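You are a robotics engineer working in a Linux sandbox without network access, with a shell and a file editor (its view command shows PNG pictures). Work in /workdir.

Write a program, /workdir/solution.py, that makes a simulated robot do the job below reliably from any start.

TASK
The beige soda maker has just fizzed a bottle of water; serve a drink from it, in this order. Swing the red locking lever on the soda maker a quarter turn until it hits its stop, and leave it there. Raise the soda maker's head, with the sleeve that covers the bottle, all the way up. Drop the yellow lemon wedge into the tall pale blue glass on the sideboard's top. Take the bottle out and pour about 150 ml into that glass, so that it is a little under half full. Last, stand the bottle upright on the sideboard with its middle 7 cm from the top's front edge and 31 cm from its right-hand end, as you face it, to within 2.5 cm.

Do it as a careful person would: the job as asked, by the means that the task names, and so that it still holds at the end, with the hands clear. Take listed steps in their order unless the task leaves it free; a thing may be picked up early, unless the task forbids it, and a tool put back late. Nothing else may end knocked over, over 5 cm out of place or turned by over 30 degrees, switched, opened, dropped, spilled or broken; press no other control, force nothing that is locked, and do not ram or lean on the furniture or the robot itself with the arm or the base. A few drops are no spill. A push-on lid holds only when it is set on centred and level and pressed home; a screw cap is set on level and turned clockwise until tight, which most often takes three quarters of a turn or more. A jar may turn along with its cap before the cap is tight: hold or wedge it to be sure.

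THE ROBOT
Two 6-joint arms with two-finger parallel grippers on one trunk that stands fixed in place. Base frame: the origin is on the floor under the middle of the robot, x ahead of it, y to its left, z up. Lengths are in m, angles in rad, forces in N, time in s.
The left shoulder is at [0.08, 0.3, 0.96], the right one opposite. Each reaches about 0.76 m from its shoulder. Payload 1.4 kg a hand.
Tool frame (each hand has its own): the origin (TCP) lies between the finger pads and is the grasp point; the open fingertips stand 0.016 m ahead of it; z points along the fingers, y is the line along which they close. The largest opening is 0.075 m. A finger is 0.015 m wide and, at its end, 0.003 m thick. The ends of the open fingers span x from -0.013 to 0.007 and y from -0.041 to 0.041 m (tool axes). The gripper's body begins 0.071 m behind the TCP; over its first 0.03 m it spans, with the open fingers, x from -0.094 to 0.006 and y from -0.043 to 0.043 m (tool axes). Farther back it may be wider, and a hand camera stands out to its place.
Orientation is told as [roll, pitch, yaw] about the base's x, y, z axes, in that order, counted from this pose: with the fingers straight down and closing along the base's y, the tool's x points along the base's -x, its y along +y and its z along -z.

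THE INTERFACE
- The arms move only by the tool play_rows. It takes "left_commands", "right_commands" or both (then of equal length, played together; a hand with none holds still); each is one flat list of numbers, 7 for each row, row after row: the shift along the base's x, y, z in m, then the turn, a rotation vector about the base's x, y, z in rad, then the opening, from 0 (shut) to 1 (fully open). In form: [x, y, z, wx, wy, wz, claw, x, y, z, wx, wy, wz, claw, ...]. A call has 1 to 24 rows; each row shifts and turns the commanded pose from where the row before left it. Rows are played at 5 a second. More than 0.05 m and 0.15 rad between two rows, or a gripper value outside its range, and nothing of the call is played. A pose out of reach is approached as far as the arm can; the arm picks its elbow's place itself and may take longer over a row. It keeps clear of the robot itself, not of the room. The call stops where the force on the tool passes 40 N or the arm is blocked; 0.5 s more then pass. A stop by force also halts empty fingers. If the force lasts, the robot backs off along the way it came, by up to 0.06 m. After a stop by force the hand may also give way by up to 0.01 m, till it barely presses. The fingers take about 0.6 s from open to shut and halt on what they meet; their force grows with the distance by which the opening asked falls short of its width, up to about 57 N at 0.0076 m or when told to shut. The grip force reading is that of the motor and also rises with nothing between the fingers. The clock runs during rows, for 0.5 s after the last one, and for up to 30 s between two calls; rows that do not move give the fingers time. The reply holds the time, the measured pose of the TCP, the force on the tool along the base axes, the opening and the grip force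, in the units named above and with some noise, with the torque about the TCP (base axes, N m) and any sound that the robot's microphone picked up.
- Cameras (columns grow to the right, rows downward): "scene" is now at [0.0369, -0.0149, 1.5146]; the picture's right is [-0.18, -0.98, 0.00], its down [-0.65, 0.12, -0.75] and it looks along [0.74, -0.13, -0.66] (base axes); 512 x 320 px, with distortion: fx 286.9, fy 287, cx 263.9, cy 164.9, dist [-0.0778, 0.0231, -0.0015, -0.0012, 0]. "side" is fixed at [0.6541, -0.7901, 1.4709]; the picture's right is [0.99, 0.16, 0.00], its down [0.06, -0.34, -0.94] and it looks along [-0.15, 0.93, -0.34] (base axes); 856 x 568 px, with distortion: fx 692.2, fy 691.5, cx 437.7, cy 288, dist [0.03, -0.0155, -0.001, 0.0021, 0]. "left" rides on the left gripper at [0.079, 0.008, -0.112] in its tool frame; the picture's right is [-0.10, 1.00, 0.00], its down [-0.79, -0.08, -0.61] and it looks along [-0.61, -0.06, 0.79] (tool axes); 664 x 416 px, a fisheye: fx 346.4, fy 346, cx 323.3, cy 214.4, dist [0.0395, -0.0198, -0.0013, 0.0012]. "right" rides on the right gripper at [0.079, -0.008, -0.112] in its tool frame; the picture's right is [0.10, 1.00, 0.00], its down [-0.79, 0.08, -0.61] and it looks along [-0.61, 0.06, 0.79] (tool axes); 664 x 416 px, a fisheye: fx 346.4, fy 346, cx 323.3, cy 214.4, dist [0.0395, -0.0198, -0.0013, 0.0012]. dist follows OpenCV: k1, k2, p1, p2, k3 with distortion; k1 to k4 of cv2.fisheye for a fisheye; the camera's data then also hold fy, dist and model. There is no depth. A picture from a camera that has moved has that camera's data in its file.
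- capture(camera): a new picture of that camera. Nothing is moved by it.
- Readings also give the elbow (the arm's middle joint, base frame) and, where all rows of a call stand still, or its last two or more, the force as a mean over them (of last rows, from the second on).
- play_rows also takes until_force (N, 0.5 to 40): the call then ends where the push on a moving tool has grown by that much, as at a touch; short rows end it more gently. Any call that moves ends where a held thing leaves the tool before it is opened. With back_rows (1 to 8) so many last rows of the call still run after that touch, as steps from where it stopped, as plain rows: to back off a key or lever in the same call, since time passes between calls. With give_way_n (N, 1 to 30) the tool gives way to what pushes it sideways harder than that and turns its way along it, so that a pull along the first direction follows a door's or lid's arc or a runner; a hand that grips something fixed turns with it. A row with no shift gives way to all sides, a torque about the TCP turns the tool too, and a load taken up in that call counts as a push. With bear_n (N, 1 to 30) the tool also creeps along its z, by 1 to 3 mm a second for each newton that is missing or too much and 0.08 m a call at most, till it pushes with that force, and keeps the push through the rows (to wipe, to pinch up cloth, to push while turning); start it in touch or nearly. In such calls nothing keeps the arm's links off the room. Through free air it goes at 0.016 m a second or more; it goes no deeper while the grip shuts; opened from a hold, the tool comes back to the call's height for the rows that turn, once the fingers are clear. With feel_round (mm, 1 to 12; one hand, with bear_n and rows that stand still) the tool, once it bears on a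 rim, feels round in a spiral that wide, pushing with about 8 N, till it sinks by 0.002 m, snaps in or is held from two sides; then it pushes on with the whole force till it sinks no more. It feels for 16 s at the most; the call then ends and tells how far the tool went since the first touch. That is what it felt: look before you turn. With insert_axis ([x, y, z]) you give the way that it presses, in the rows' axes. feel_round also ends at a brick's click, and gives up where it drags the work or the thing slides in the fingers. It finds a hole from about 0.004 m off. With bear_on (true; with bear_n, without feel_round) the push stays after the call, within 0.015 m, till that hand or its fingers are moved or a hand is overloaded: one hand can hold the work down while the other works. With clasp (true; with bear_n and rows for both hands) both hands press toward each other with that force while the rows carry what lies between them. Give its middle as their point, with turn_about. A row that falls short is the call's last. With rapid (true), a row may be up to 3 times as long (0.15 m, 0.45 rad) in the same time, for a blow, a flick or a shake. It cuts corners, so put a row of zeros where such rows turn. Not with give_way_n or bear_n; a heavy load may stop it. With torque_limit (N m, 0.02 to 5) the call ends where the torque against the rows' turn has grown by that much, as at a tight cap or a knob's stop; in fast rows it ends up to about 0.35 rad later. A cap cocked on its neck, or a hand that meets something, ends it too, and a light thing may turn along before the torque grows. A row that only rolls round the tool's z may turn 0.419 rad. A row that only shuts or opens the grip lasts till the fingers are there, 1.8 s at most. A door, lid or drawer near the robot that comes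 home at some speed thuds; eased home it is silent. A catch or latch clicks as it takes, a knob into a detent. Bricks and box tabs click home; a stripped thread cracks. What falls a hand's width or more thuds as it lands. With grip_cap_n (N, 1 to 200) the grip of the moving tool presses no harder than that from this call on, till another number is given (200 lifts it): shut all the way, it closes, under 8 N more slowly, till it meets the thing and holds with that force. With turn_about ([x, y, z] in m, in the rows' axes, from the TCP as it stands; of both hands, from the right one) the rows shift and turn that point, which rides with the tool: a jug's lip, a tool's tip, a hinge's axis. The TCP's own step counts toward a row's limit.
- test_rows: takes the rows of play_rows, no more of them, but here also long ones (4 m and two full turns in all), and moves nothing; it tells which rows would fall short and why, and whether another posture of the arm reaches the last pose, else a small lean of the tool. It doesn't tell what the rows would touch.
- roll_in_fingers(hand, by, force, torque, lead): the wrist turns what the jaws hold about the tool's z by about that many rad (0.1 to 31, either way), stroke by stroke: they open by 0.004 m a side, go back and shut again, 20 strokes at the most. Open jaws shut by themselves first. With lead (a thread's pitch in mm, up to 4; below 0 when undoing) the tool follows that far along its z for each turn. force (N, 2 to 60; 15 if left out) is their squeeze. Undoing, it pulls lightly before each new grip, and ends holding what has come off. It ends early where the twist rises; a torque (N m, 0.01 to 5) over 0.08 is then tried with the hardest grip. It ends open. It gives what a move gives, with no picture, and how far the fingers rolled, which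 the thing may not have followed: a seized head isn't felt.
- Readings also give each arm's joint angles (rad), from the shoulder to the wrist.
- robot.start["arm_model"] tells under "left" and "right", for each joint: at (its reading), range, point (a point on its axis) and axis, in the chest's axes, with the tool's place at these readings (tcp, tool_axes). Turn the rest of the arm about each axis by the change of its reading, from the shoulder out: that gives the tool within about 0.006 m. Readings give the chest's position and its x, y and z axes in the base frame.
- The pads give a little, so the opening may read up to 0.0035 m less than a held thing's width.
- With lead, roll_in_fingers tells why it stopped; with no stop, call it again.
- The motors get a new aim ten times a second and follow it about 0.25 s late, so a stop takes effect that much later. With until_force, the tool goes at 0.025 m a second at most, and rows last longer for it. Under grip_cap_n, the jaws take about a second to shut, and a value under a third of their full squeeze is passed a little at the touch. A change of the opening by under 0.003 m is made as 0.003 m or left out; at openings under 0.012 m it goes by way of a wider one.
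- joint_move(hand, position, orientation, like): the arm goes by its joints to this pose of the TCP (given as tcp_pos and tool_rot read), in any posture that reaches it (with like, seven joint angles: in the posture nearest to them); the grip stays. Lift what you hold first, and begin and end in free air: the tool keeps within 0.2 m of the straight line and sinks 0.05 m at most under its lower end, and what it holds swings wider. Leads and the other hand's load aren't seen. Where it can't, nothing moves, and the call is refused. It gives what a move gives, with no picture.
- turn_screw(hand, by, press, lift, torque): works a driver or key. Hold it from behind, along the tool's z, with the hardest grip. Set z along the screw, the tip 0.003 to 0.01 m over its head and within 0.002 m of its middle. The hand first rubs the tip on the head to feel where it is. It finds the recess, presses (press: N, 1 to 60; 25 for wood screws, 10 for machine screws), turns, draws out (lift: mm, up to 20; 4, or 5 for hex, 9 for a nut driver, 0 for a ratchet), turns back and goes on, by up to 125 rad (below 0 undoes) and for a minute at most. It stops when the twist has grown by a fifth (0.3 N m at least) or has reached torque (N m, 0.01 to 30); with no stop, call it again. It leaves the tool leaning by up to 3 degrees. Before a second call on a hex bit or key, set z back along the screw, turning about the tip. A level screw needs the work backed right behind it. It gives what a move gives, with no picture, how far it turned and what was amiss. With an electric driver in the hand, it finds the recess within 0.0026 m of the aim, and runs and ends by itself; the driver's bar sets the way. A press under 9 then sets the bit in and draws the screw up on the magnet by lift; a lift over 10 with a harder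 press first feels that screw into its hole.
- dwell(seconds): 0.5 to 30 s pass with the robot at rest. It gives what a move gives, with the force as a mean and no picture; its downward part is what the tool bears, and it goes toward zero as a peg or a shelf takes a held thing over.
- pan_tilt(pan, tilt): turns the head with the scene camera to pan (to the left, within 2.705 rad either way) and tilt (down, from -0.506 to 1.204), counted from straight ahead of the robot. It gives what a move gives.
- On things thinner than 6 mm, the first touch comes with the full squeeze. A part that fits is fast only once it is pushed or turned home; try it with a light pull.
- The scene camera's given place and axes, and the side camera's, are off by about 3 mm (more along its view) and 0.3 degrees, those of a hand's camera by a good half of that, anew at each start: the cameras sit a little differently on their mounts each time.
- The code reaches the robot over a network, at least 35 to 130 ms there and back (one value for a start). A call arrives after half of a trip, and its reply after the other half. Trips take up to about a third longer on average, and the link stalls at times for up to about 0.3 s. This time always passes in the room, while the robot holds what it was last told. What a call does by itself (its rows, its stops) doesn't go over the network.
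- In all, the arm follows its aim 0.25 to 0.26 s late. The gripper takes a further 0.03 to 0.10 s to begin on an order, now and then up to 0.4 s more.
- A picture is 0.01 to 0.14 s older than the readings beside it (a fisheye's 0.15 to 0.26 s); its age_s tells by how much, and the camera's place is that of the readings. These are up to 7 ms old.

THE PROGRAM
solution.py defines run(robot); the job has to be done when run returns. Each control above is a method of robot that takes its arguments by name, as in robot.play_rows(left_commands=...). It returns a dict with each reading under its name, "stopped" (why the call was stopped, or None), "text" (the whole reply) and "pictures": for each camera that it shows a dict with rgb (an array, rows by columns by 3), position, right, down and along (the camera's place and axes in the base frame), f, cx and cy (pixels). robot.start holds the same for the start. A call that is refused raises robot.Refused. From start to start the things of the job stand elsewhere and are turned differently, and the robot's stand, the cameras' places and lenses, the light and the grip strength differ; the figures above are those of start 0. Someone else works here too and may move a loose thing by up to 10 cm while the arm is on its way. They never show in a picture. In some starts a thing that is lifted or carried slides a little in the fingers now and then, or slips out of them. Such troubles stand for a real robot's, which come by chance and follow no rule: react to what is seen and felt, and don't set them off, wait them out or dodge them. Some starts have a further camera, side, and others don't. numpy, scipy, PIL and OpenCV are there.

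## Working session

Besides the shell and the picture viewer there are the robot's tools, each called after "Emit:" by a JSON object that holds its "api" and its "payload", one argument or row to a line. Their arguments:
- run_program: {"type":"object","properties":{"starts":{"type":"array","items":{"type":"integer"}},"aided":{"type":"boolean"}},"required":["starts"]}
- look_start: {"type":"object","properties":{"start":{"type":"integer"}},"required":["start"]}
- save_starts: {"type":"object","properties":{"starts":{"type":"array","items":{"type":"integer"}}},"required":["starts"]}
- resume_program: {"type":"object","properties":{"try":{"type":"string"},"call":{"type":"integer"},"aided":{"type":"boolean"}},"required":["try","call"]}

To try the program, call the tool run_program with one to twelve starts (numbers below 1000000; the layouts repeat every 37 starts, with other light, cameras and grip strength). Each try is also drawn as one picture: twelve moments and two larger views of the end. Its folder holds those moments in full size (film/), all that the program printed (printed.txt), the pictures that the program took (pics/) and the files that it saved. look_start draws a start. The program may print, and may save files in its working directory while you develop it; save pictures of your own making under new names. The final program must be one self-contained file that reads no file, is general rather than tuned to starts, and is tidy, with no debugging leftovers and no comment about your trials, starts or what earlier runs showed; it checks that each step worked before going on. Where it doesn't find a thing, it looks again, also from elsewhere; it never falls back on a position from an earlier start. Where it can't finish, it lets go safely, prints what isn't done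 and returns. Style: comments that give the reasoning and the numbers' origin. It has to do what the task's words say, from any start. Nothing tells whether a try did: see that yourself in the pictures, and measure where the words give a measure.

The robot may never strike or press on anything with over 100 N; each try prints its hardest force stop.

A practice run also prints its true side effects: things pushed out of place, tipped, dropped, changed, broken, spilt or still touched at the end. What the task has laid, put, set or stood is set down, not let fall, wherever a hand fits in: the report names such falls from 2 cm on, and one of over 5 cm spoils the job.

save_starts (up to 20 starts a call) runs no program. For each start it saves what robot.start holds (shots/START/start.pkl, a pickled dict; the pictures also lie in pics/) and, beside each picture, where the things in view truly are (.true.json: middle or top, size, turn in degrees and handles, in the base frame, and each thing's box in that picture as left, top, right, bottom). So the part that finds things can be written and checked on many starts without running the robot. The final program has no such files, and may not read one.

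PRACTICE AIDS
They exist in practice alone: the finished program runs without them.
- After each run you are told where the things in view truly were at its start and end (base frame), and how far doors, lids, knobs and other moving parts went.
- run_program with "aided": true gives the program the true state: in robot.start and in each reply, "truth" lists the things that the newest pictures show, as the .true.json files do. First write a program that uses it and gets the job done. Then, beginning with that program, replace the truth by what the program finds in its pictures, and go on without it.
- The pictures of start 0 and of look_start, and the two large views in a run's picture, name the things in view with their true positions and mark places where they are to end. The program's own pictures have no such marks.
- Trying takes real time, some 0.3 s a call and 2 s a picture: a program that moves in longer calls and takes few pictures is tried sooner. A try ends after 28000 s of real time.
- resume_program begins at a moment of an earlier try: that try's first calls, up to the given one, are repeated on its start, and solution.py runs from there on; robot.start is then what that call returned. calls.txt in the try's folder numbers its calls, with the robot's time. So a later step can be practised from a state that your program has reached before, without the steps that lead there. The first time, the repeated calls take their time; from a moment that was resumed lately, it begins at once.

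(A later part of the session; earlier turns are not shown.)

View /workdir/runs/042_start3/film.png

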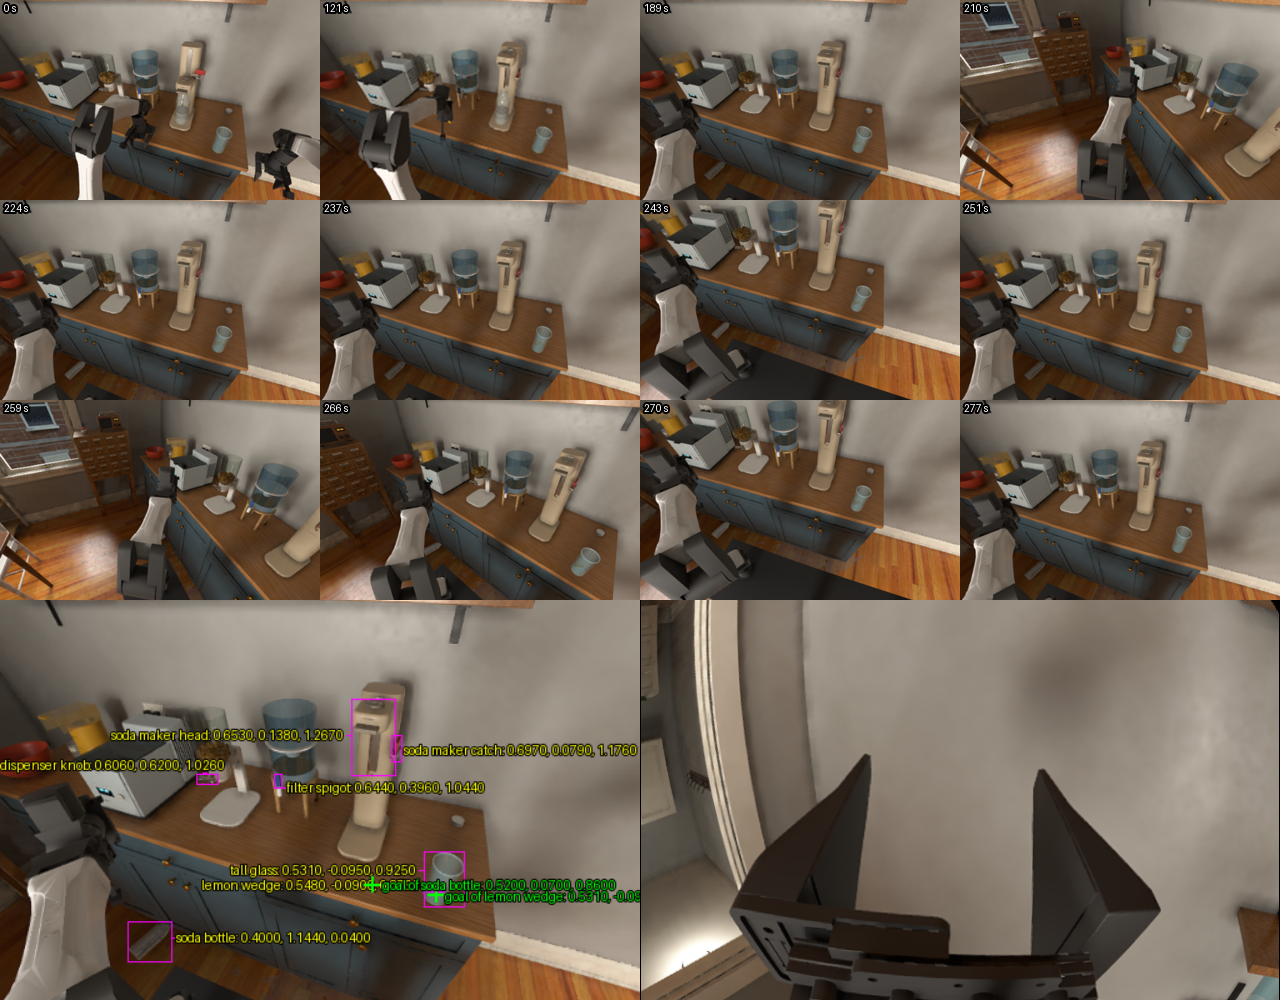

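```bash
cd /workdir; wc -l src/*.py; cat src/10_geom.py src/20_vision.py
```

```text
   232 src/10_geom.py
   270 src/20_vision.py
   113 src/25_things.py
   275 src/30_arm.py
   187 src/40_finding.py
   254 src/50_workplace.py
   185 src/60_maker.py
   214 src/70_lemon.py
   271 src/80_bottle.py
    62 src/90_run.py
  2063 total
import collections
import contextlib
import functools
import itertools
import re

import cv2
import numpy as np
from scipy.ndimage import gaussian_filter, maximum_filter
from scipy.spatial import ConvexHull
from scipy.spatial.transform import Rotation


class Trouble(Exception):
    """A step that can't be done or didn't work."""


# ---------------------------------------------------------------- small geometry

UP = np.array([0.0, 0.0, 1.0])
deg = np.radians


def unit(v):
    return v / (np.linalg.norm(v, axis=-1, keepdims=True) + 1e-12)


def turn(v):
    return Rotation.from_rotvec(v).as_matrix()


def turn_of(R):
    return Rotation.from_matrix(R).as_rotvec()


def about(axis, angle):
    """Rotation about the x (0), y (1) or z (2) axis; the angle may be an array."""
    c, s = np.cos(angle), np.sin(angle)
    R = np.zeros(np.shape(angle) + (3, 3))
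    i, j = (axis + 1) % 3, (axis + 2) % 3
    R[..., axis, axis], R[..., i, i], R[..., j, j], R[..., j, i], R[..., i, j] = 1, c, c, s, -s
    return R


def heading(angle):
    return np.array([np.cos(angle), np.sin(angle), 0.0])


def level(v):
    """The level direction that v points in."""
    return unit(v * [1, 1, 0])


def azimuth(v):
    return np.arctan2(v[1], v[0])


def wrap(angle):
    return (angle + np.pi) % (2 * np.pi) - np.pi


FINGERS_DOWN = np.diag([-1.0, 1.0, -1.0])


def aim(yaw, pitch, roll=0.0):
    """Tool axes with the fingers along yaw, pitch above level; at roll 0 the camera hangs below."""
    return about(2, yaw) @ about(1, -np.pi / 2 - pitch) @ FINGERS_DOWN @ about(2, roll)


def between(a, b, step=0.01, angle=0.06):
    """Poses (place, axes) on the straight way from a to b, without a."""
    d, w = b[0] - a[0], turn_of(b[1] @ a[1].T)
    n = max(1, int(np.ceil(max(np.linalg.norm(d) / step, np.linalg.norm(w) / angle))))
    return [(a[0] + d * k / n, turn(w * k / n) @ a[1]) for k in range(1, n + 1)]


def along(poses, step=0.01, angle=0.06):
    return poses[:1] + [p for a, b in zip(poses, poses[1:]) for p in between(a, b, step, angle)]


# ---------------------------------------------------------------- the arms' kinematics and shape
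# Lengths and ranges are those of robot.start["arm_model"], without its idle third joint.

SIDE = {"left": 1.0, "right": -1.0}
UPPER_ARM, FOREARM, FOREARM_KINK, WRIST = 0.264, 0.2522, 0.240, 0.0741
REACH = UPPER_ARM + FOREARM  # from the shoulder to the knuckle, which is the wrist's first joint
WRIST_TO_TCP = np.array([0.0441, 0.0, 0.1662])
JOINT_LOW = np.array([-2.583, -1.536, 0.035, -1.536, 0.035, -2.059])
JOINT_HIGH = np.array([3.019, 2.059, 3.054, 1.536, 3.107, 2.059])
FULL_GAP = 0.075


def mount(side):
    return np.array([0.06, 0.3 * SIDE[side], 0.96])


def bearing(side, point):
    return azimuth(point - mount(side))


def stance_of(side, poses):
    """Each pose as the arm's swing, the knuckle's reach and height, and the wrist's pitch, yaw and roll."""
    P, R = np.array([p[0] for p in poses]), np.array([p[1] for p in poses])
    W = P - R @ WRIST_TO_TCP - mount(side)
    swing = np.arctan2(W[:, 1], W[:, 0])
    R = about(2, -swing) @ R
    x, z = R[:, :, 0], R[:, :, 2]
    tip = (np.arctan2(z[:, 0], z[:, 2]) + np.pi / 2) % (2 * np.pi) - np.pi / 2
    x0 = np.stack([np.cos(tip), 0 * tip, -np.sin(tip)], 1)
    return np.stack([swing, np.hypot(W[:, 0], W[:, 1]) - WRIST * np.sin(tip), W[:, 2] - WRIST * np.cos(tip), tip,
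                     np.arcsin(np.clip(z[:, 1], -1, 1)),
                     np.arctan2((x * np.cross(z, x0)).sum(1), (x * x0).sum(1))], 1)


def poses_of(side, stances):
    swing, r, h, tip, yaw, roll = np.transpose(stances)
    R = about(2, swing) @ about(1, tip) @ about(0, -yaw) @ about(2, roll)
    r, h = r + WRIST * np.sin(tip), h + WRIST * np.cos(tip)
    return list(zip(mount(side) + np.stack([r * np.cos(swing), r * np.sin(swing), h], 1) + R @ WRIST_TO_TCP, R))


def span_of(stances):
    """The knuckle's distance from the shoulder, which lies 0.02 m off the axis of the swing."""
    return np.hypot(stances[:, 1] - 0.02, stances[:, 2])


def stretched(stances, span):
    """The stances with the knuckle that far from the shoulder."""
    result = stances.copy()
    result[:, 1:3] = [0.02, 0] + (stances[:, 1:3] - [0.02, 0]) * (span / span_of(stances))[:, None]
    return result


def joints_for(side, poses):
    """Joint angles (elbow up) for each pose, and the spare reach in m (below 0: out of reach)."""
    s, (swing, r, h, tip, yaw, roll) = SIDE[side], stance_of(side, poses).T
    span = np.hypot(r - 0.02, h)
    bend = np.arccos(np.clip((span ** 2 - UPPER_ARM ** 2 - FOREARM ** 2) / (2 * UPPER_ARM * FOREARM), -1, 1))
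    lean = np.arctan2(r - 0.02, h) - np.arctan2(FOREARM * np.sin(bend), UPPER_ARM + FOREARM * np.cos(bend))
    Q = np.stack([-s * swing, lean, bend + FOREARM_KINK, tip - lean - bend - FOREARM_KINK,
                  np.pi / 2 + s * yaw, -s * roll], 1)
    # A radian short of a joint's end counts like 0.1 m of reach.
    spare = np.minimum(REACH - span, 0.1 * np.minimum(Q - JOINT_LOW, JOINT_HIGH - Q).min(1))
    return Q, spare


def links_at(side, Q):
    """The TCP's places and axes for rows of joint angles, and balls that fill the arm up to the wrist."""
    s, Q = SIDE[side], np.atleast_2d(Q)
    swing = about(2, -s * Q[:, 0])

    def ray_at(angle):
        return (swing @ np.stack([np.sin(angle), 0 * angle, np.cos(angle)], 1)[..., None])[..., 0]

    tip = Q[:, 1] + Q[:, 2] + Q[:, 3]
    shoulder = mount(side) + 0.02 * swing[:, :, 0]
    elbow = shoulder + UPPER_ARM * ray_at(Q[:, 1])
    knuckle = elbow + FOREARM * ray_at(Q[:, 1] + Q[:, 2] - FOREARM_KINK)
    wrist = knuckle + WRIST * ray_at(tip)
    R = swing @ about(1, tip) @ about(0, -s * (Q[:, 4] - np.pi / 2)) @ about(2, -s * Q[:, 5])
    heel, outward = elbow + 0.06 * ray_at(Q[:, 1] + Q[:, 2] - np.pi / 2), ray_at(tip - np.pi / 2)
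    balls = [shoulder + (elbow - shoulder) * t for t in (0.35, 0.55, 0.75, 1.0)]
    balls += [heel + (knuckle - heel) * t for t in np.linspace(0, 1, 7)]
    balls += [(knuckle + wrist) / 2, wrist + 0.045 * outward, wrist + 0.07 * outward]
    return wrist + R @ WRIST_TO_TCP, R, np.stack(balls, 1)


# Radii of those balls, measured in pictures: upper arm, elbow, forearm, wrist and its motor.
LINK_RADII = np.array([0.04] * 3 + [0.055] + [0.04] * 7 + [0.038, 0.04, 0.04])
# Sections of a finger, measured likewise: z, x from, x to, thickness. It is a tapering plate.
FINGER = np.array([[0.016, -0.009, 0.006, 0.003], [-0.012, -0.028, 0.008, 0.007],
                   [-0.055, -0.060, 0.011, 0.024], [-0.080, -0.075, 0.011, 0.024]])


def finger_points(gap, sign, depths=FINGER[:, 0], across=2):
    cut = [[np.interp(-z, -FINGER[:, 0], FINGER[:, k]) for k in (1, 2, 3)] for z in depths]
    return np.array([[x, sign * y, z] for z, (x0, x1, thick) in zip(depths, cut)
                     for x in np.linspace(x0, x1, across) for y in (gap / 2, gap / 2 + thick)])


def inside_finger(local):
    """How far points of the tool frame lie within the fingers' outline, seen along the line of closing."""
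    x, z = local[..., 0], local[..., 2]
    x0, x1 = (np.interp(-z, -FINGER[:, 0], FINGER[:, k]) for k in (1, 2))
    return np.minimum(np.minimum(0.83 * (x - x0), x1 - x), FINGER[0, 0] - z)  # that edge slants by 34 degrees


@functools.lru_cache(None)
def hand_balls(side, gap):
    """Balls (x, y, z, radius in the tool frame) that fill a hand: fingers, body, motor and camera."""
    depths = [0.016, 0.004, -0.012, -0.026, -0.04, -0.055, -0.07]
    balls = [[*p, 0.001] for sign in (1, -1) for p in finger_points(gap, sign, depths, 3)]
    balls += [[x, y, -0.086, 0.016] for x in (-0.079, -0.056, -0.032, -0.009) for y in (-0.028, 0, 0.028)]
    balls += [[-0.044, 0, z, 0.036] for z in (-0.115, -0.145, -0.175)]
    balls += [[x, 0.005 * SIDE[side], -0.122, 0.009] for x in (0.0, 0.017, 0.034, 0.051, 0.068)]
    return np.array(balls + [[0.086, 0.008 * SIDE[side], -0.12, 0.021]])


# ---------------------------------------------------------------- what is in the way

def block(middle, yaw, half_a, half_b, low, high, corner=0.0):
    """An upright box with rounded upright edges, as a row of numbers."""
    return [middle[0], middle[1], yaw, half_a, half_b, low, high, corner]


def post(middle, radius, low, high):
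    return block(middle, 0.0, radius, radius, low, high, radius)


def distance_to(blocks, P):
    """Signed distance from each point to the nearest block."""
    x, y, yaw, half_a, half_b, low, high, corner = np.asarray(blocks).T
    dx, dy = P[..., 0, None] - x, P[..., 1, None] - y
    a = np.abs(dx * np.cos(yaw) + dy * np.sin(yaw)) - half_a + corner
    b = np.abs(dy * np.cos(yaw) - dx * np.sin(yaw)) - half_b + corner
    flat = np.hypot(np.maximum(a, 0), np.maximum(b, 0)) + np.minimum(np.maximum(a, b), 0) - corner
    tall = np.maximum(low - P[..., 2, None], P[..., 2, None] - high)
    return (np.hypot(np.maximum(flat, 0), np.maximum(tall, 0)) + np.minimum(np.maximum(flat, tall), 0)).min(-1)


def gaps_to(blocks, poses, balls):
    """For each pose, the least gap between the blocks and balls that ride with the tool."""
    centres = np.array([p + balls[:, :3] @ R.T for p, R in poses])
    return (distance_to(blocks, centres) - balls[:, 3]).min(1)


def clearance(side, poses, balls, blocks):
    """The same for the whole arm. Its links count 0.01 m thicker, since no camera checks where they are."""
    links = links_at(side, joints_for(side, poses)[0])[2]
    return np.minimum(gaps_to(blocks, poses, balls), (distance_to(blocks, links) - LINK_RADII - 0.01).min(1))


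# ---------------------------------------------------------------- pictures

class View:
    """A picture with its camera. hidden marks pixels that show the robot itself."""

    def __init__(self, camera):
        self.rgb, self.f = camera["rgb"], camera["f"]
        self.eye = np.asarray(camera["position"], float)
        self.axes = np.array([camera["right"], camera["down"], camera["along"]], float)
        self.focal = np.array([self.f, camera.get("fy", self.f)])
        self.centre = np.array([camera["cx"], camera["cy"]])
        self.fisheye = camera.get("model") == "fisheye"
        self.k = np.r_[camera.get("dist", []), np.zeros(5)]
        self.height, self.width = self.rgb.shape[:2]
        self.hidden = np.zeros((self.height, self.width), np.uint8)
        # Logarithms make the light's strength and cast drop out of all differences.
        # The channels are brightness, red against blue, and green against the two.
        r, g, b = np.moveaxis(np.log(self.rgb.astype(np.float32) + 12), 2, 0)
        self.tones = cv2.GaussianBlur(np.dstack([(r + g + b) / 3, 2 * (r - b), 2 * g - r - b]), (0, 0), 0.7)
        self._edges = None

    def _bend(self, a, b):
        k1, k2, p1, p2, k3 = self.k[:5]
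        rr = a * a + b * b
        return (1 + rr * (k1 + rr * (k2 + rr * k3)), 2 * p1 * a * b + p2 * (rr + 2 * a * a),
                p1 * (rr + 2 * b * b) + 2 * p2 * a * b)

    def _swell(self, angle):
        return np.polyval([*self.k[3::-1], 1], angle * angle)

    def pixel(self, P):
        x, y, z = np.moveaxis((np.asarray(P) - self.eye) @ self.axes.T, -1, 0)
        if self.fisheye:
            r = np.hypot(x, y) + 1e-12
            angle = np.minimum(np.arctan2(r, z), 1.6)
            u, v = np.array([x, y]) / r * angle * self._swell(angle)
        else:
            z = np.maximum(z, 0.4 * np.hypot(x, y) + 1e-6)  # the lens model holds only near the picture
            scale, du, dv = self._bend(x / z, y / z)
            u, v = x / z * scale + du, y / z * scale + dv
        return np.stack([u, v], -1) * self.focal + self.centre

    def ray(self, pixels):
        u, v = np.moveaxis((np.asarray(pixels, float) - self.centre) / self.focal, -1, 0)
        if self.fisheye:
            angle = r = np.hypot(u, v) + 1e-12
            for _ in range(10):
                angle = r / self._swell(angle)
            d = [u / r * np.sin(angle), v / r * np.sin(angle), np.cos(angle)]
        else:
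            a, b = u, v
            for _ in range(20):
                scale, du, dv = self._bend(a, b)
                a, b = (u - du) / scale, (v - dv) / scale
            d = [a, b, np.ones_like(a)]
        return unit(np.stack(d, -1) @ self.axes)

    def on_level(self, pixels, z):
        d = self.ray(pixels)
        return self.eye + d * (z - self.eye[2]) / d[..., 2:]

    def correct(self, shift, twist):
        """Move the camera to where it was found to be."""
        self.eye, self.axes = self.eye + shift, self.axes @ twist.T

    def sample(self, pixels, image=None):
        q = np.asarray(pixels, np.float32)
        return cv2.remap(self.tones if image is None else image, q[..., 0], q[..., 1], cv2.INTER_LINEAR,
                         borderMode=cv2.BORDER_REPLICATE)

    def shows(self, pixels, margin=3):
        u, v = np.moveaxis(np.round(pixels).astype(int), -1, 0)
        inside = (u >= margin) & (u < self.width - margin) & (v >= margin) & (v < self.height - margin)
        return inside & (self.hidden[np.clip(v, 0, self.height - 1), np.clip(u, 0, self.width - 1)] == 0)

    def rim(self, solid):
        """Indices of the corners on a convex solid's outline."""
        d = solid - self.eye
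        w = unit(unit(d).mean(0))
        u = unit(np.cross(w, [0.01, 0.02, 1.0]))
        flat = np.stack([d @ u, d @ np.cross(w, u)], 1) / np.maximum(d @ w, 1e-3)[:, None]
        return ConvexHull(flat, qhull_options="QJ").vertices

    def cover(self, solid, grow=0):
        """Mask of the pixels that a convex solid covers."""
        corners = solid[self.rim(solid)]
        loop = np.linspace(corners, np.roll(corners, -1, 0), 8, endpoint=False, axis=1).reshape(-1, 3)
        mask = np.zeros_like(self.hidden)
        cv2.fillPoly(mask, [np.round(self.pixel(loop)).astype(np.int32)], 1)
        return cv2.dilate(mask, np.ones((2 * grow + 1,) * 2, np.uint8))

    def edges(self):
        """Twelve maps, one per direction, of how clear an edge across that direction is (0 to 1)."""
        if self._edges is None:
            soft = cv2.GaussianBlur(self.tones, (0, 0), 0.8)
            gx, gy = cv2.Sobel(soft, -1, 1, 0) / 8, cv2.Sobel(soft, -1, 0, 1) / 8
            size = [np.linalg.norm(gx * np.float32(np.cos(t)) + gy * np.float32(np.sin(t)), axis=2)
                    for t in np.arange(12) * np.pi / 12]
            lead = [np.maximum(size[k] - 1.5 * size[k - 6], 0) * (self.hidden == 0) for k in range(12)]
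            self._edges = np.array([cv2.GaussianBlur(e / (e + 0.03), (0, 0), 1.2) for e in lead])
        return self._edges

    def blobs(self, mask, least):
        """The pixels (u, v) of each patch of the mask, largest first."""
        count, labels, stats, _ = cv2.connectedComponentsWithStats((mask & (self.hidden == 0)).astype(np.uint8))
        order = sorted((k for k in range(1, count) if stats[k, 4] >= least), key=lambda k: -stats[k, 4])
        return [np.argwhere(labels == k)[:, ::-1] for k in order]


# ---------------------------------------------------------------- fitting shapes to a picture's edges
# A shape is a function from a few numbers (place, turn, ...) to named convex solids. Those whose
# name begins with "clear" hide nothing.

def rounded_box(a, b, z, corner=0.0, edge=0.0):
    """Corners of a box over the ranges a, b, z; corner rounds its upright edges, edge its level ones."""
    steps = [(edge - edge * np.cos(t), edge - edge * np.sin(t)) for t in (deg([0, 45, 90]) if edge else [0])]
    middles = [(a[1] - corner, b[1] - corner), (a[0] + corner, b[1] - corner),
               (a[0] + corner, b[0] + corner), (a[1] - corner, b[0] + corner)]
    return np.array([[ma + (corner - inset) * np.cos(t), mb + (corner - inset) * np.sin(t), level]
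                     for rise, inset in steps for level in (z[0] + rise, z[1] - rise)
                     for k, (ma, mb) in enumerate(middles)
                     for t in deg(90 * k + np.linspace(0, 90, 5 if corner else 1))])


def lathe(*profile):
    """Corners of a round solid from (radius, height) pairs."""
    t = np.arange(32) * np.pi / 16
    return np.concatenate([np.stack([r * np.cos(t), r * np.sin(t), z + 0 * t], 1) for r, z in profile])


def behind(solid, eye, P):
    """Which points the solid hides from the eye. It counts 1.5 mm smaller, so as not to hide its own skin."""
    planes = ConvexHull(solid).equations
    near, far = (Q @ planes[:, :3].T + planes[:, 3] + 0.0015 for Q in (eye, P))
    t = near / (near - far + 1e-12)
    enters, leaves = np.where((near > 0) & (far < 0), t, 0).max(1), np.where((near < 0) & (far > 0), t, 1).min(1)
    return (enters < leaves) & ~((near > 0) & (far > 0)).any(1)


class Outline:
    """Points along the visible outlines of solids, which can be followed as the solids move."""

    def __init__(self, view, solids, spacing):
        self.view, rows, first = view, [], 0
        for k, solid in enumerate(solids.values()):
            i = view.rim(solid)
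            j, d = np.roll(i, -1), solid - view.eye
            length = np.linalg.norm(unit(d[j]) - unit(d[i]), axis=1) * view.f
            ends = np.r_[0, np.cumsum(length)]
            s = np.arange(spacing / 2, ends[-1], spacing)
            e = np.searchsorted(ends, s) - 1
            t, far = (s - ends[e]) / length[e], np.linalg.norm(d, axis=1)
            t = t * far[i[e]] / (t * far[i[e]] + (1 - t) * far[j[e]])
            rows.append([i[e] + first, j[e] + first, t, np.full(len(t), k)])
            first += len(solid)
        self.i, self.j, self.t, part = (np.concatenate(column) for column in zip(*rows))
        P = self.points(solids)
        keep = view.shows(view.pixel(P)) & ((P - view.eye) @ view.axes[2] > 0.02)
        for k, (name, solid) in enumerate(solids.items()):
            if not name.startswith("clear"):
                others = keep & (part != k)
                keep[others] = ~behind(solid, view.eye, P[others])
        self.i, self.j, self.t = self.i[keep], self.j[keep], self.t[keep]
        self.names = np.array(list(solids))[part[keep]]
        self.pixels = view.pixel(P[keep])
        self.tangents = unit(view.pixel(self.points(solids, 1e-3)) - self.pixels)
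        self.normals = self.tangents @ [[0, 1], [-1, 0]]
        self.kinds = np.round(np.arctan2(self.normals[:, 1], self.normals[:, 0]) * 12 / np.pi).astype(int) % 12

    def points(self, solids, further=0.0):
        V = np.concatenate(list(solids.values()))
        return V[self.i] + (self.t[:, None] + further) * (V[self.j] - V[self.i])

    def slopes(self, shape, x, spread):
        """The points' pixels at x, and how far they move for one spread of each number."""
        at = [self.view.pixel(self.points(shape(x + 0.01 * dx))) for dx in np.vstack([0 * spread, np.diag(spread)])]
        return at[0], 100 * (np.stack(at[1:], 2) - at[0][..., None])

    def steps(self, reach):
        """Along each point's normal: the offsets of the picture's edges, and their clearness (0 to 1)."""
        s = np.arange(-reach - 1, reach + 1.01, 0.5)
        across = self.pixels[:, None] + s[:, None] * self.normals[:, None]
        tones = np.mean([self.view.sample(across + a * self.tangents[:, None]) for a in (-1.5, 0, 1.5)], 0)
        g = np.linalg.norm(tones[:, 2:] - tones[:, :-2], axis=2)
        a, b, c = g[:, :-2], g[:, 1:-1], g[:, 2:]
        offsets = s[2:-2] + 0.25 * np.clip((c - a) / np.maximum(2 * b - a - c, 1e-6), -1, 1)
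        return offsets, np.where((b >= a) & (b > c), b * b / (b * b + 0.04 ** 2), 0)


class Fit:
    """The numbers x found, how well each outline point lies on an edge (0 to 1), and x's uncertainty."""

    def __init__(self, x, hits=np.zeros(0), names=np.zeros(0, str), error=None):
        self.x, self.hits, self.names, self.error = x, hits, names, error
        self.score = float(hits.mean()) if len(hits) else 0.0

    def part(self, name):
        hits = self.hits[np.char.startswith(self.names, name)]
        return float(hits.mean()) if len(hits) >= 4 else 0.0


def settle(view, shape, x, guess, spread, widths=(3.0, 1.8, 1.1), spacing=3.0):
    """Pull the outline onto the edges near it, in ever narrower bands (px); guess +- spread is the prior."""
    for width in widths:
        line = Outline(view, shape(x), spacing)
        if len(line.pixels) < 10:
            return Fit(x)
        A = np.einsum("ij,ijk->ik", line.normals, line.slopes(shape, x, spread)[1])
        offsets, clearness = line.steps(int(3 * width) + 2)
        z = np.zeros(len(x))
        for _ in range(6):
            pull = clearness * np.exp(-0.5 * ((offsets - (A @ z)[:, None]) / width) ** 2)
            total = pull.sum(1)
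            # Neighbouring points err alike, so four of them count as one.
            weight = total / (total + 0.25) / (4 * width ** 2)
            H = A.T @ (A * weight[:, None]) + np.eye(len(x))
            z = np.linalg.solve(H, A.T @ (weight * (pull * offsets).sum(1) / (total + 1e-9)) + (guess - x) / spread)
        x = x + z * spread
    return Fit(x, pull.max(1), line.names, np.sqrt(np.diag(np.linalg.inv(H))) * spread)


def seek(view, shape, guesses, spread, reach, tries=4):
    """Slide the outline of each guess over the picture by up to reach px, and settle it from the best places.

    The first guess is the likeliest, and the middle of the prior."""
    line = Outline(view, shape(guesses[0]), 7.0)
    if len(line.pixels) < 8:
        return Fit(guesses[0])
    pad = reach + 40
    maps = np.pad(view.edges(), ((0, 0), (pad, pad), (pad, pad)))
    places = []
    for x in guesses:
        q = view.pixel(line.points(shape(x)))
        cells = np.clip(np.round(q).astype(int), -39, [view.width + 38, view.height + 38]) + pad
        match = sum(maps[k, v - reach:v + reach + 1:2, u - reach:u + reach + 1:2]
                    for k, (u, v) in zip(line.kinds, cells))
        for v, u in np.argwhere((match == maximum_filter(match, 5)) & (match > 0.8 * match.max())):
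            places.append((match[v, u], x, q + [2 * u - reach, 2 * v - reach]))
    tried, fits = [], [Fit(guesses[0])]
    for _, x, q in sorted(places, key=lambda place: -place[0]):
        if len(tried) < tries and all(np.abs(q - other).mean() > 2.5 for other in tried):
            tried.append(q)
            for _ in range(2):
                pixels, A = line.slopes(shape, x, spread)
                A, miss = A.reshape(-1, len(x)) / 6, (q - pixels).ravel() / 6
                x = x + spread * np.linalg.solve(A.T @ A + np.eye(len(x)), A.T @ miss + (guesses[0] - x) / spread)
            fits.append(settle(view, shape, x, guesses[0], spread))
    return max(fits, key=lambda fit: fit.score)


def as_seen(solids, eye, x):
    """The solids as they appear if the camera is off by the shift x[:3] and the turn x[3:6]."""
    R = turn(x[3:6])
    return {name: eye + (solid - eye - x[:3]) @ R for name, solid in solids.items()}




def camera_error(view, solids, shift, twist):
    """Fit how far the camera is off, which may be by about that shift and turn.

    Sliding the outline stands in for two of the turns. The third turn and the shifts are tried in ever finer steps."""
    spread, best = np.repeat([shift, twist], 3), Fit(np.zeros(6))
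    steps = np.array([np.r_[shift * np.array(s[:3]), twist * s[3] * view.axes[2]]
                      for s in itertools.product((0, -1, 1), repeat=4)])
    for share in (1.3, 0.45):
        reach = int(2 * share * view.f * twist) + 8
        fit = seek(view, lambda x: as_seen(solids, view.eye, x), best.x + share * steps, spread, reach)
        best = max(best, fit, key=lambda fit: fit.score)
    return best
```

```bash
cd /workdir; cat src/25_things.py src/30_arm.py
```

```text
# ---------------------------------------------------------------- the things
# Their sizes were measured in calibrated pictures. Where they stand is always seen anew.

TOP = 0.86  # height of the sideboard's top
# The maker's frame: origin under the nozzle, a toward its back, b to its left, z from the floor.
PIVOT = np.array([0.050, -0.058, 1.185])  # the lever's shaft, at half height of its red flag
HEAD_TRAVEL = 0.135
TAB_UNDERSIDE = 1.1227
BASE_TOP = 0.874
MAKER_BODY = {
    "base": rounded_box((-0.0705, 0.160), (-0.065, 0.065), (TOP, BASE_TOP), 0.04, 0.003),
    "column": rounded_box((0.0594, 0.1557), (-0.0502, 0.0502), (BASE_TOP, 1.30), 0.0285, 0.0065),
    "rail": rounded_box((0.0577, 0.0604), (-0.0113, 0.0113), (1.09, 1.2895))}
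MAKER_HEAD = {
    "head": rounded_box((-0.0493, 0.0562), (-0.04, 0.04), (1.1124, 1.1553), 0.025, 0.0095),
    "tab": rounded_box((-0.0746, -0.0483), (-0.025, 0.025), (TAB_UNDERSIDE, 1.1326), 0.002, 0.002),
    "collar": lathe((0.0233, 1.1042), (0.0233, 1.1134))}
FLAG = rounded_box((-0.0038, 0.0038), (-0.0305, 0.018), (-0.012, 0.012), 0.002, 0.002)
LATCH_TOP, HEAD_UNDERSIDE = 1.168, 1.1124
# The bottle, from its foot up: body, cone and neck.
BOTTLE_R, NECK_R, SHOULDER_H, NECK_H, BOTTLE_H = 0.04, 0.0165, 0.1575, 0.213, 0.23
BOTTLE = {"clear bottle": lathe((BOTTLE_R, 0), (BOTTLE_R, SHOULDER_H), (NECK_R, NECK_H))}
NECK = {"clear neck": lathe((NECK_R, NECK_H), (NECK_R, BOTTLE_H))}
GLASS_R, RIM, GLASS_FLOOR = 0.036, TOP + 0.13, TOP + 0.008
GLASS = {"clear glass": lathe((0.0317, TOP), (GLASS_R, RIM)),
         "clear glass, outer rim": lathe((GLASS_R, RIM - 3e-4), (GLASS_R, RIM)),
         "clear glass, inner rim": lathe((0.0337, RIM - 3e-4), (0.0337, RIM))}
LEMON = rounded_box((-0.021, 0.021), (-0.006, 0.006), (TOP, TOP + 0.014), 0.0055)
LEMON_Z = TOP + 0.007
SLAB, TOP_DEPTH = 0.02, 0.5  # the thickness of the sideboard's top, and from its front edge to the wall


def moved(solids, place):
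    return {name: place + solid for name, solid in solids.items()}


def glass_inside(z):
    """The glass's inner radius at that height."""
    return np.interp(z, [GLASS_FLOOR, RIM], [0.0287, 0.0335])


def glass_holds(z):
    """The ml in the glass with the water at that height: a cone's frustum, less 5 ml for the wedge."""
    r0, r = glass_inside(GLASS_FLOOR), glass_inside(z)
    return 1e6 * np.pi / 3 * (z - GLASS_FLOOR) * (r0 * r0 + r0 * r + r * r) - 5


def tilt_that_leaves(ml):
    """The bottle's tilt at which so much lies under its lip, summed over slices of its inside."""
    z, x = np.arange(0.004, BOTTLE_H, 0.001)[:, None], np.arange(-BOTTLE_R, BOTTLE_R, 0.0005)
    lip = NECK_R - 0.0025
    r = np.interp(z, [SHOULDER_H, NECK_H], [BOTTLE_R - 0.001, lip])
    cells = np.sqrt(np.maximum(r * r - x * x, 0))  # twice this in m, by 1 by 0.5 mm, is this in ml
    tilts = deg(np.arange(100, 39, -1.0))
    return np.interp(ml, [cells[(z - BOTTLE_H) * np.cos(t) < (x - lip) * np.sin(t)].sum() for t in tilts], tilts)


class Frame:
    """Where a thing stands and which way it faces."""

    def __init__(self, x, y, yaw=0.0):
        self.origin, self.yaw = np.array([x, y, 0.0]), yaw

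    def place(self, local):
        return self.origin + np.asarray(local) @ about(2, self.yaw).T

    def local(self, point):
        return (np.asarray(point) - self.origin) @ about(2, self.yaw)


class Maker(Frame):
    def __init__(self, x, y, yaw, lever=0.0, lift=0.0):
        super().__init__(x, y, yaw)
        self.lever, self.lift = lever, lift

    def solids(self, bottle=True):
        parts = {**MAKER_BODY, **moved(MAKER_HEAD, self.lift * UP), "flag": PIVOT + FLAG @ about(2, self.lever).T,
                 **(moved(BOTTLE, BASE_TOP * UP) if bottle else {})}
        return {name: self.place(solid) for name, solid in parts.items()}

    def changed(self, **numbers):
        x, y, _ = self.origin
        return Maker(**{"x": x, "y": y, "yaw": self.yaw, "lever": self.lever, "lift": self.lift, **numbers})

    def body_blocks(self):
        return [block(self.place([0.045, 0, 0]), self.yaw, 0.115, 0.065, TOP, BASE_TOP, 0.04),
                block(self.place([0.107, 0, 0]), self.yaw, 0.05, 0.05, TOP, 1.30, 0.028),
                block(self.place([0.075, -0.055, 0]), self.yaw, 0.032, 0.014, 1.14, 1.153)]  # the lever's bracket

    def head_blocks(self):
        """Head, collar, fizz button, nozzle and, last, the tab."""
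        z = self.lift
        return [block(self.place([0.003, 0, 0]), self.yaw, 0.053, 0.04, 1.119 + z, 1.148 + z, 0.025),
                block(self.place([0.003, 0, 0]), self.yaw, 0.048, 0.035, HEAD_UNDERSIDE + z, 1.156 + z, 0.02),
                post(self.origin, 0.0233, 1.104 + z, 1.12 + z),
                post(self.place([0.005, 0, 0]), 0.022, 1.15 + z, 1.164 + z),
                post(self.origin, 0.003, 0.976 + z, 1.11 + z),
                block(self.place([-0.06, 0, 0]), self.yaw, 0.015, 0.025, TAB_UNDERSIDE + z, 1.133 + z)]

    def lever_blocks(self):
        """The red flag and the steel latch under it."""
        yaw = self.yaw + self.lever
        pivot, left = self.place(PIVOT), heading(yaw + np.pi / 2)
        return [block(pivot - 0.006 * left, yaw, 0.004, 0.0245, 1.173, 1.197),
                block(pivot + 0.017 * left, yaw, 0.005, 0.023, 1.156, LATCH_TOP)]


def bottle_blocks(foot):
    z = foot[2]
    return [post(foot, BOTTLE_R, z, z + 0.172), post(foot, 0.034, z, z + 0.192), post(foot, 0.026, z, z + NECK_H),
            post(foot, NECK_R, z, z + BOTTLE_H)]


# ---------------------------------------------------------------- one arm

# The joints act like springs with dry friction. Both were measured against the robot's readings.
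STIFFNESS = np.array([80.0, 80.0, 80.0, 16.0, 10.0, 10.0])       # N m per rad
FRICTION = np.array([6.0, 12.5, 7.0, 6.5, 4.5, 4.5]) / 1000      # rad by which a joint stops short
PLAY = 0.003                                                     # of the first, this much doesn't show in its reading
STILL = [0.0] * 6


def span_table(extra):
    """Spans as read, and as they truly are less the extra by which the bent arm is longer than it reads.

    The extra stems from the elbow's angle, which does ever less as the arm gets straight. The table ends
    where the true span grows no more. The curve was fitted to pictures taken while stretching."""
    bend = np.linspace(3.1, 0.15, 200)
    slope = REACH / 2 * np.sin(bend / 2)
    true = REACH * np.cos((bend - extra * slope / (slope ** 2 + 0.0124 ** 2)) / 2)
    end = np.argmax(np.diff(true, append=0) < 0) + 1
    return REACH * np.cos(bend[:end] / 2), true[:end] - extra


class Arm:
    """Moves one hand. Poses are true ones: the motors' readings, put right by what the camera found."""

    def __init__(self, robot, readings, side):
        self.robot, self.readings, self.side = robot, readings, side
        self.error = np.zeros(6)                         # from the stance as read to the true one
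        self.spans = span_table(0.0)
        self.opening = min(1.0, self.gap() / FULL_GAP)
        self.holds = None                                # the name of what the hand carries
        self.load = np.zeros((0, 4))                     # balls that fill it
        self.push = np.zeros(3)                          # the force that the hand is meant to exert
        self.push_at = np.zeros(3)                       # where it acts, in the tool frame
        self.heard = ""
        self.start_afresh()

    def start_afresh(self):
        """After a stop, the robot goes on from where the hand is."""
        self.slack = np.zeros(6)                         # the way each joint last went, -1 to 1
        self.told = self.raw()                           # the pose that the robot last was told
        self.goal = self.told                            # the pose that it is meant to read
        self.lead = (np.zeros(3), np.eye(3))             # what trim() found it has to be told on top
        if self.holds != "bottle":
            self.push = np.zeros(3)

    def value(self, name):
        return self.readings[f"{self.side}_{name}"]

    def gap(self):
        return float(self.value("finger_gap"))

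    def raw(self):
        R = Rotation.from_euler("xyz", self.value("tool_rot")).as_matrix() @ FINGERS_DOWN
        return np.array(self.value("tcp_pos"), float), R

    def read(self):
        (p, R), play = self.raw(), about(2, SIDE[self.side] * PLAY * self.slack[0])
        return mount(self.side) + play @ (p - mount(self.side)), play @ R

    def unerring(self, pose):
        """The true stance at a pose as read, but for the error."""
        stances = stance_of(self.side, [pose])
        return stretched(stances, np.interp(span_of(stances), *self.spans))

    def true(self, pose):
        return poses_of(self.side, self.unerring(pose) + self.error)[0]

    def pose(self):
        return self.true(self.read())

    def meant(self):
        return self.true(self.goal)

    def as_read(self, poses):
        stances = stance_of(self.side, poses) - self.error
        return poses_of(self.side, stretched(stances, np.interp(span_of(stances), *self.spans[::-1])))

    def spare(self, poses):
        """The reach that is left at each pose."""
        span = span_of(stance_of(self.side, poses) - self.error)
        return np.minimum(self.spans[1][-1] - span, joints_for(self.side, self.as_read(poses))[1])

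    def balls(self, gap):
        return np.vstack([hand_balls(self.side, round(gap, 3)), self.load])

    def hide_in(self, view):
        """Mask this arm in a picture from another camera; 0.015 m more covers the readings' error."""
        p, R = self.pose()
        links, balls = links_at(self.side, joints_for(self.side, [(p, R)])[0])[2][0], self.balls(self.gap())
        for centre, radius in zip(np.vstack([links, p + balls[:, :3] @ R.T]), np.r_[LINK_RADII, balls[:, 3]]):
            depth = (centre - view.eye) @ view.axes[2]
            if depth > 0.1:
                u, v = view.pixel(centre)
                cv2.circle(view.hidden, (int(u), int(v)), int((radius + 0.015) * view.f / depth), 1, -1)

    def rows_for(self, q):
        """Rows that bring the joints to q, against their friction and with the push."""
        P, R, _ = links_at(self.side, q + np.vstack([np.zeros(6), 1e-4 * np.eye(6)]))
        spot = P + R @ self.push_at
        torque = (spot[1:] - spot[0]) @ self.push / 1e-4
        q = q + FRICTION * self.slack + torque / STIFFNESS
        (p,), (R,), _ = links_at(self.side, q)
        rows = []
        for p, R in between(self.told, (p + self.lead[0], self.lead[1] @ R), 0.048, 0.145):
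            rows.append([*(p - self.told[0]), *turn_of(R @ self.told[1].T)])
            self.told = (p, R)
        return rows

    def rows_through(self, poses, speed, push=None):
        """Rows through the poses at that speed (m/s), while the push changes to the one given."""
        step, angle = speed / 5, min(0.13, speed * 1.2)
        fine = along([self.goal] + self.as_read(poses), min(step / 5, 0.002), angle / 5)
        # Near full stretch the true hand strays from its readings unless the elbow goes slowly.
        bend = np.maximum(joints_for(self.side, fine)[0][:, 2] - FOREARM_KINK, 0.25)
        cost = np.cumsum([0] + [max(np.linalg.norm(b[0] - a[0]) / step, np.linalg.norm(turn_of(b[1] @ a[1].T)) / angle,
                                    elbow / 0.11) for a, b, elbow in zip(fine, fine[1:], np.abs(np.diff(np.log(bend))))])
        push = self.push if push is None else np.asarray(push, float)
        count = max(1, int(np.ceil(max(cost[-1], np.linalg.norm(push - self.push) / 4))))  # 4 N fill a row
        picks = [np.abs(cost - c).argmin() for c in np.linspace(0, cost[-1], count + 1)[:-1]] + [-1]
        Q, rows = joints_for(self.side, [fine[k] for k in picks])[0], []
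        for before, q, self.push in zip(Q, Q[1:], np.linspace(self.push, push, count + 1)[1:]):
            self.slack = np.clip(self.slack + (q - before) / 0.0015, -1, 1)
            rows += self.rows_for(q)
        self.goal = fine[-1]
        return rows

    def play(self, rows, **options):
        """Play rows of (shift, turn), and collect what was heard."""
        for first in range(0, len(rows), 24):
            flat = [float(v) for row in rows[first:first + 24] for v in (*row, self.opening)]
            reply = self.robot.play_rows(**{f"{self.side}_commands": flat}, **options)
            self.readings.update(reply)
            self.heard += "".join(line for line in reply["text"].splitlines() if line.startswith("heard"))
            short = max(map(float, re.findall(r"short by ([\d.]+) m", reply["text"])), default=0)
            if reply["stopped"] or short > 0.006:
                self.start_afresh()
                raise Trouble(f"the {self.side} hand was stopped: {reply['stopped'] or 'out of reach'}")

    def follow(self, poses, speed=0.1, rest=0, push=None):
        self.play(self.rows_through(poses, speed, push) + [STILL] * rest)

    def hop(self):
        """Go to the pose last worked out by a joint move, which a sagging load can't stop as it stops rows."""
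        p, R = self.told
        angles = Rotation.from_matrix(R @ FINGERS_DOWN).as_euler("xyz")
        try:
            self.readings.update(self.robot.joint_move(hand=self.side, position=p.tolist(), orientation=angles.tolist(),
                                                       like=list(self.value("joint angles"))))
        except self.robot.Refused as refusal:
            raise Trouble(f"the {self.side} arm can't go there: {refusal}") from None
        if self.readings["stopped"]:
            raise Trouble(f"the {self.side} hand was stopped with its load: {self.readings['stopped']}")

    def carry(self, poses, push=None):
        """Go through the poses with a load, in hops so short that it neither sloshes nor swings wide."""
        for pose in along([self.meant()] + poses, 0.08, 0.45)[1:]:
            self.rows_through([pose], 0.1, push)
            self.hop()

    def miss(self):
        """Shift and turn from where the hand reads to where it is meant to."""
        p, R = self.read()
        return self.goal[0] - p, turn_of(self.goal[1] @ R.T)

    def trim(self, within=0.0015, times=3):
        """In free air, make up what the hand still misses its goal by."""
        for _ in range(times):
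            d, w = self.miss()
            if np.linalg.norm(d) < within and np.linalg.norm(w) < 12 * within:
                return
            q, now = joints_for(self.side, [self.goal, self.read()])[0]
            self.slack = np.where(np.abs(q - now) > 0.002, np.sign(q - now), self.slack)
            share = min(0.85, 0.02 / np.linalg.norm(d))
            self.lead = (self.lead[0] + share * d, turn(share * w) @ self.lead[1])
            rows = self.rows_for(q)
            self.hop() if self.holds == "bottle" else self.play(rows)

    def set_gap(self, gap, **options):
        self.opening = float(np.clip(gap / FULL_GAP, 0, 1))
        self.play([STILL] * 3, **options)

    def has_lost_it(self):
        """Fingers that shut on nothing read under 0.003 m, and the thinnest thing held is 0.012 m wide."""
        return self.holds is not None and self.gap() < 0.007

    def let_go(self, gap):
        self.holds, self.load = None, self.load[:0]
        self.set_gap(gap, grip_cap_n=200)

    def look(self):
        """A picture from this hand, with its own fingers masked. The hand has to be at rest."""
        reply = self.robot.capture(camera=self.side)
        self.readings.update(reply)
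        view, (p, R) = View(reply["pictures"][self.side]), self.raw()
        body = rounded_box((-0.094, 0.008), (-0.043, 0.043), (-0.16, -0.066))
        for solid in (finger_points(self.gap(), 1), finger_points(self.gap(), -1), body):
            view.hidden |= view.cover(p + solid @ R.T, 6)
        true_p, true_R = self.pose()
        view.correct(true_p + true_R @ R.T @ (view.eye - p) - view.eye, true_R @ R.T)
        return view

    def learn(self, view, x):
        """Take over that the camera of this view was off by the shift x[:3] and the turn x[3:6]."""
        (p, R), twist = self.pose(), turn(x[3:6])
        found, read = stance_of(self.side, [(view.eye + x[:3] + twist @ (p - view.eye), twist @ R), self.read()])[:, None]
        if span_of(read)[0] < REACH - 0.025:
            self.spans = span_table((span_of(found) - span_of(read))[0])
        self.error = (found - self.unerring(self.read()))[0]
        view.correct(x[:3], twist)


# ---------------------------------------------------------------- choosing how to move

class Plan:
    """One way of doing a move: a hand, its opening, its poses, and a cost for being awkward."""

    def __init__(self, arm, gap, poses, cost=0.0, **details):
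        self.arm, self.gap, self.poses, self.cost = arm, gap, poses, cost
        self.__dict__.update(details)

    def gaps(self, blocks, poses=None):
        return clearance(self.arm.side, poses or self.poses, self.arm.balls(self.gap), blocks)


def best_plan(plans, room, wanted=0.005, least_spare=0.007):
    """The cheapest plan that is in reach and touches nothing, or None.

    room(plan) is its least clearance. A plan costs the more the less of that, and of spare reach, it has."""
    for arm in {plan.arm for plan in plans}:
        own = [plan for plan in plans if plan.arm is arm]
        spare = arm.spare([pose for plan in own for pose in plan.poses])
        for plan, plan.spare in zip(own, np.minimum.reduceat(spare, np.cumsum([0] + [len(p.poses) for p in own[:-1]]))):
            plan.cost += np.exp(-max(plan.spare, 0) / 0.012)
    best = None
    for plan in sorted((plan for plan in plans if plan.spare > least_spare), key=lambda plan: plan.cost):
        if best and plan.cost >= best.cost - 0.01:
            break
        plan.room = room(plan)
        plan.cost += np.exp(-max(plan.room, 0) / wanted)
        if plan.room > 0 and (not best or plan.cost < best.cost):
            best = plan
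    return best


def find_way(arm, start, goal, gap, blocks, costs=lambda poses: 0.0):
    """Poses from start to goal, or None. Where the direct way isn't clear, the arm draws in or rises for it."""
    a, b = stance_of(arm.side, [start, goal])
    plans = []
    for inward, up, share in itertools.product((0, 0.03, 0.06, 0.1, 0.15, 0.22), (0, 0.04, 0.09, 0.16), (0.5, 0.25, 0)):
        if inward or up or share == 0.5:
            vias = [a + (b - a) * t + [0, -inward, up, 0, 0, 0] for t in (share, 1 - share)]
            stances = np.concatenate([[a]] + [np.linspace(c, d, 9)[1:] for c, d in zip([a] + vias, vias + [b])])
            poses = poses_of(arm.side, stances)
            steps = np.linalg.norm(np.diff([p for p, _ in poses], axis=0), axis=1)
            plans.append(Plan(arm, gap, poses, 0.8 * steps.sum() + costs(poses), gone=np.r_[0, np.cumsum(steps)]))

    def room(plan):
        # The ends are given, however tight they are, so that clearance counts for less near them.
        gaps, from_end = plan.gaps(blocks), np.minimum(plan.gone, plan.gone[-1] - plan.gone)
        lack = np.maximum(0.03 - np.where(plan.gone < plan.gone[-1] / 2, gaps[0], gaps[-1]), 0)
        return (gaps + lack * np.maximum(1 - from_end / 0.08, 0)).min() - 0.008

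    best = best_plan(plans, room, 0.015, min(0.004, arm.spare([start])[0] - 0.002))
    return best and best.poses[1:]


def thinned(start, poses, step=0.075, angle=0.42):
    """Few of these poses, the last among them, yet so many that they lie within a hop of each other."""
    kept = [start]
    for pose, after in zip(poses, poses[1:]):
        if len(between(kept[-1], after, step, angle)) > 1:
            kept.append(pose)
    return kept[1:] + poses[-1:]
```

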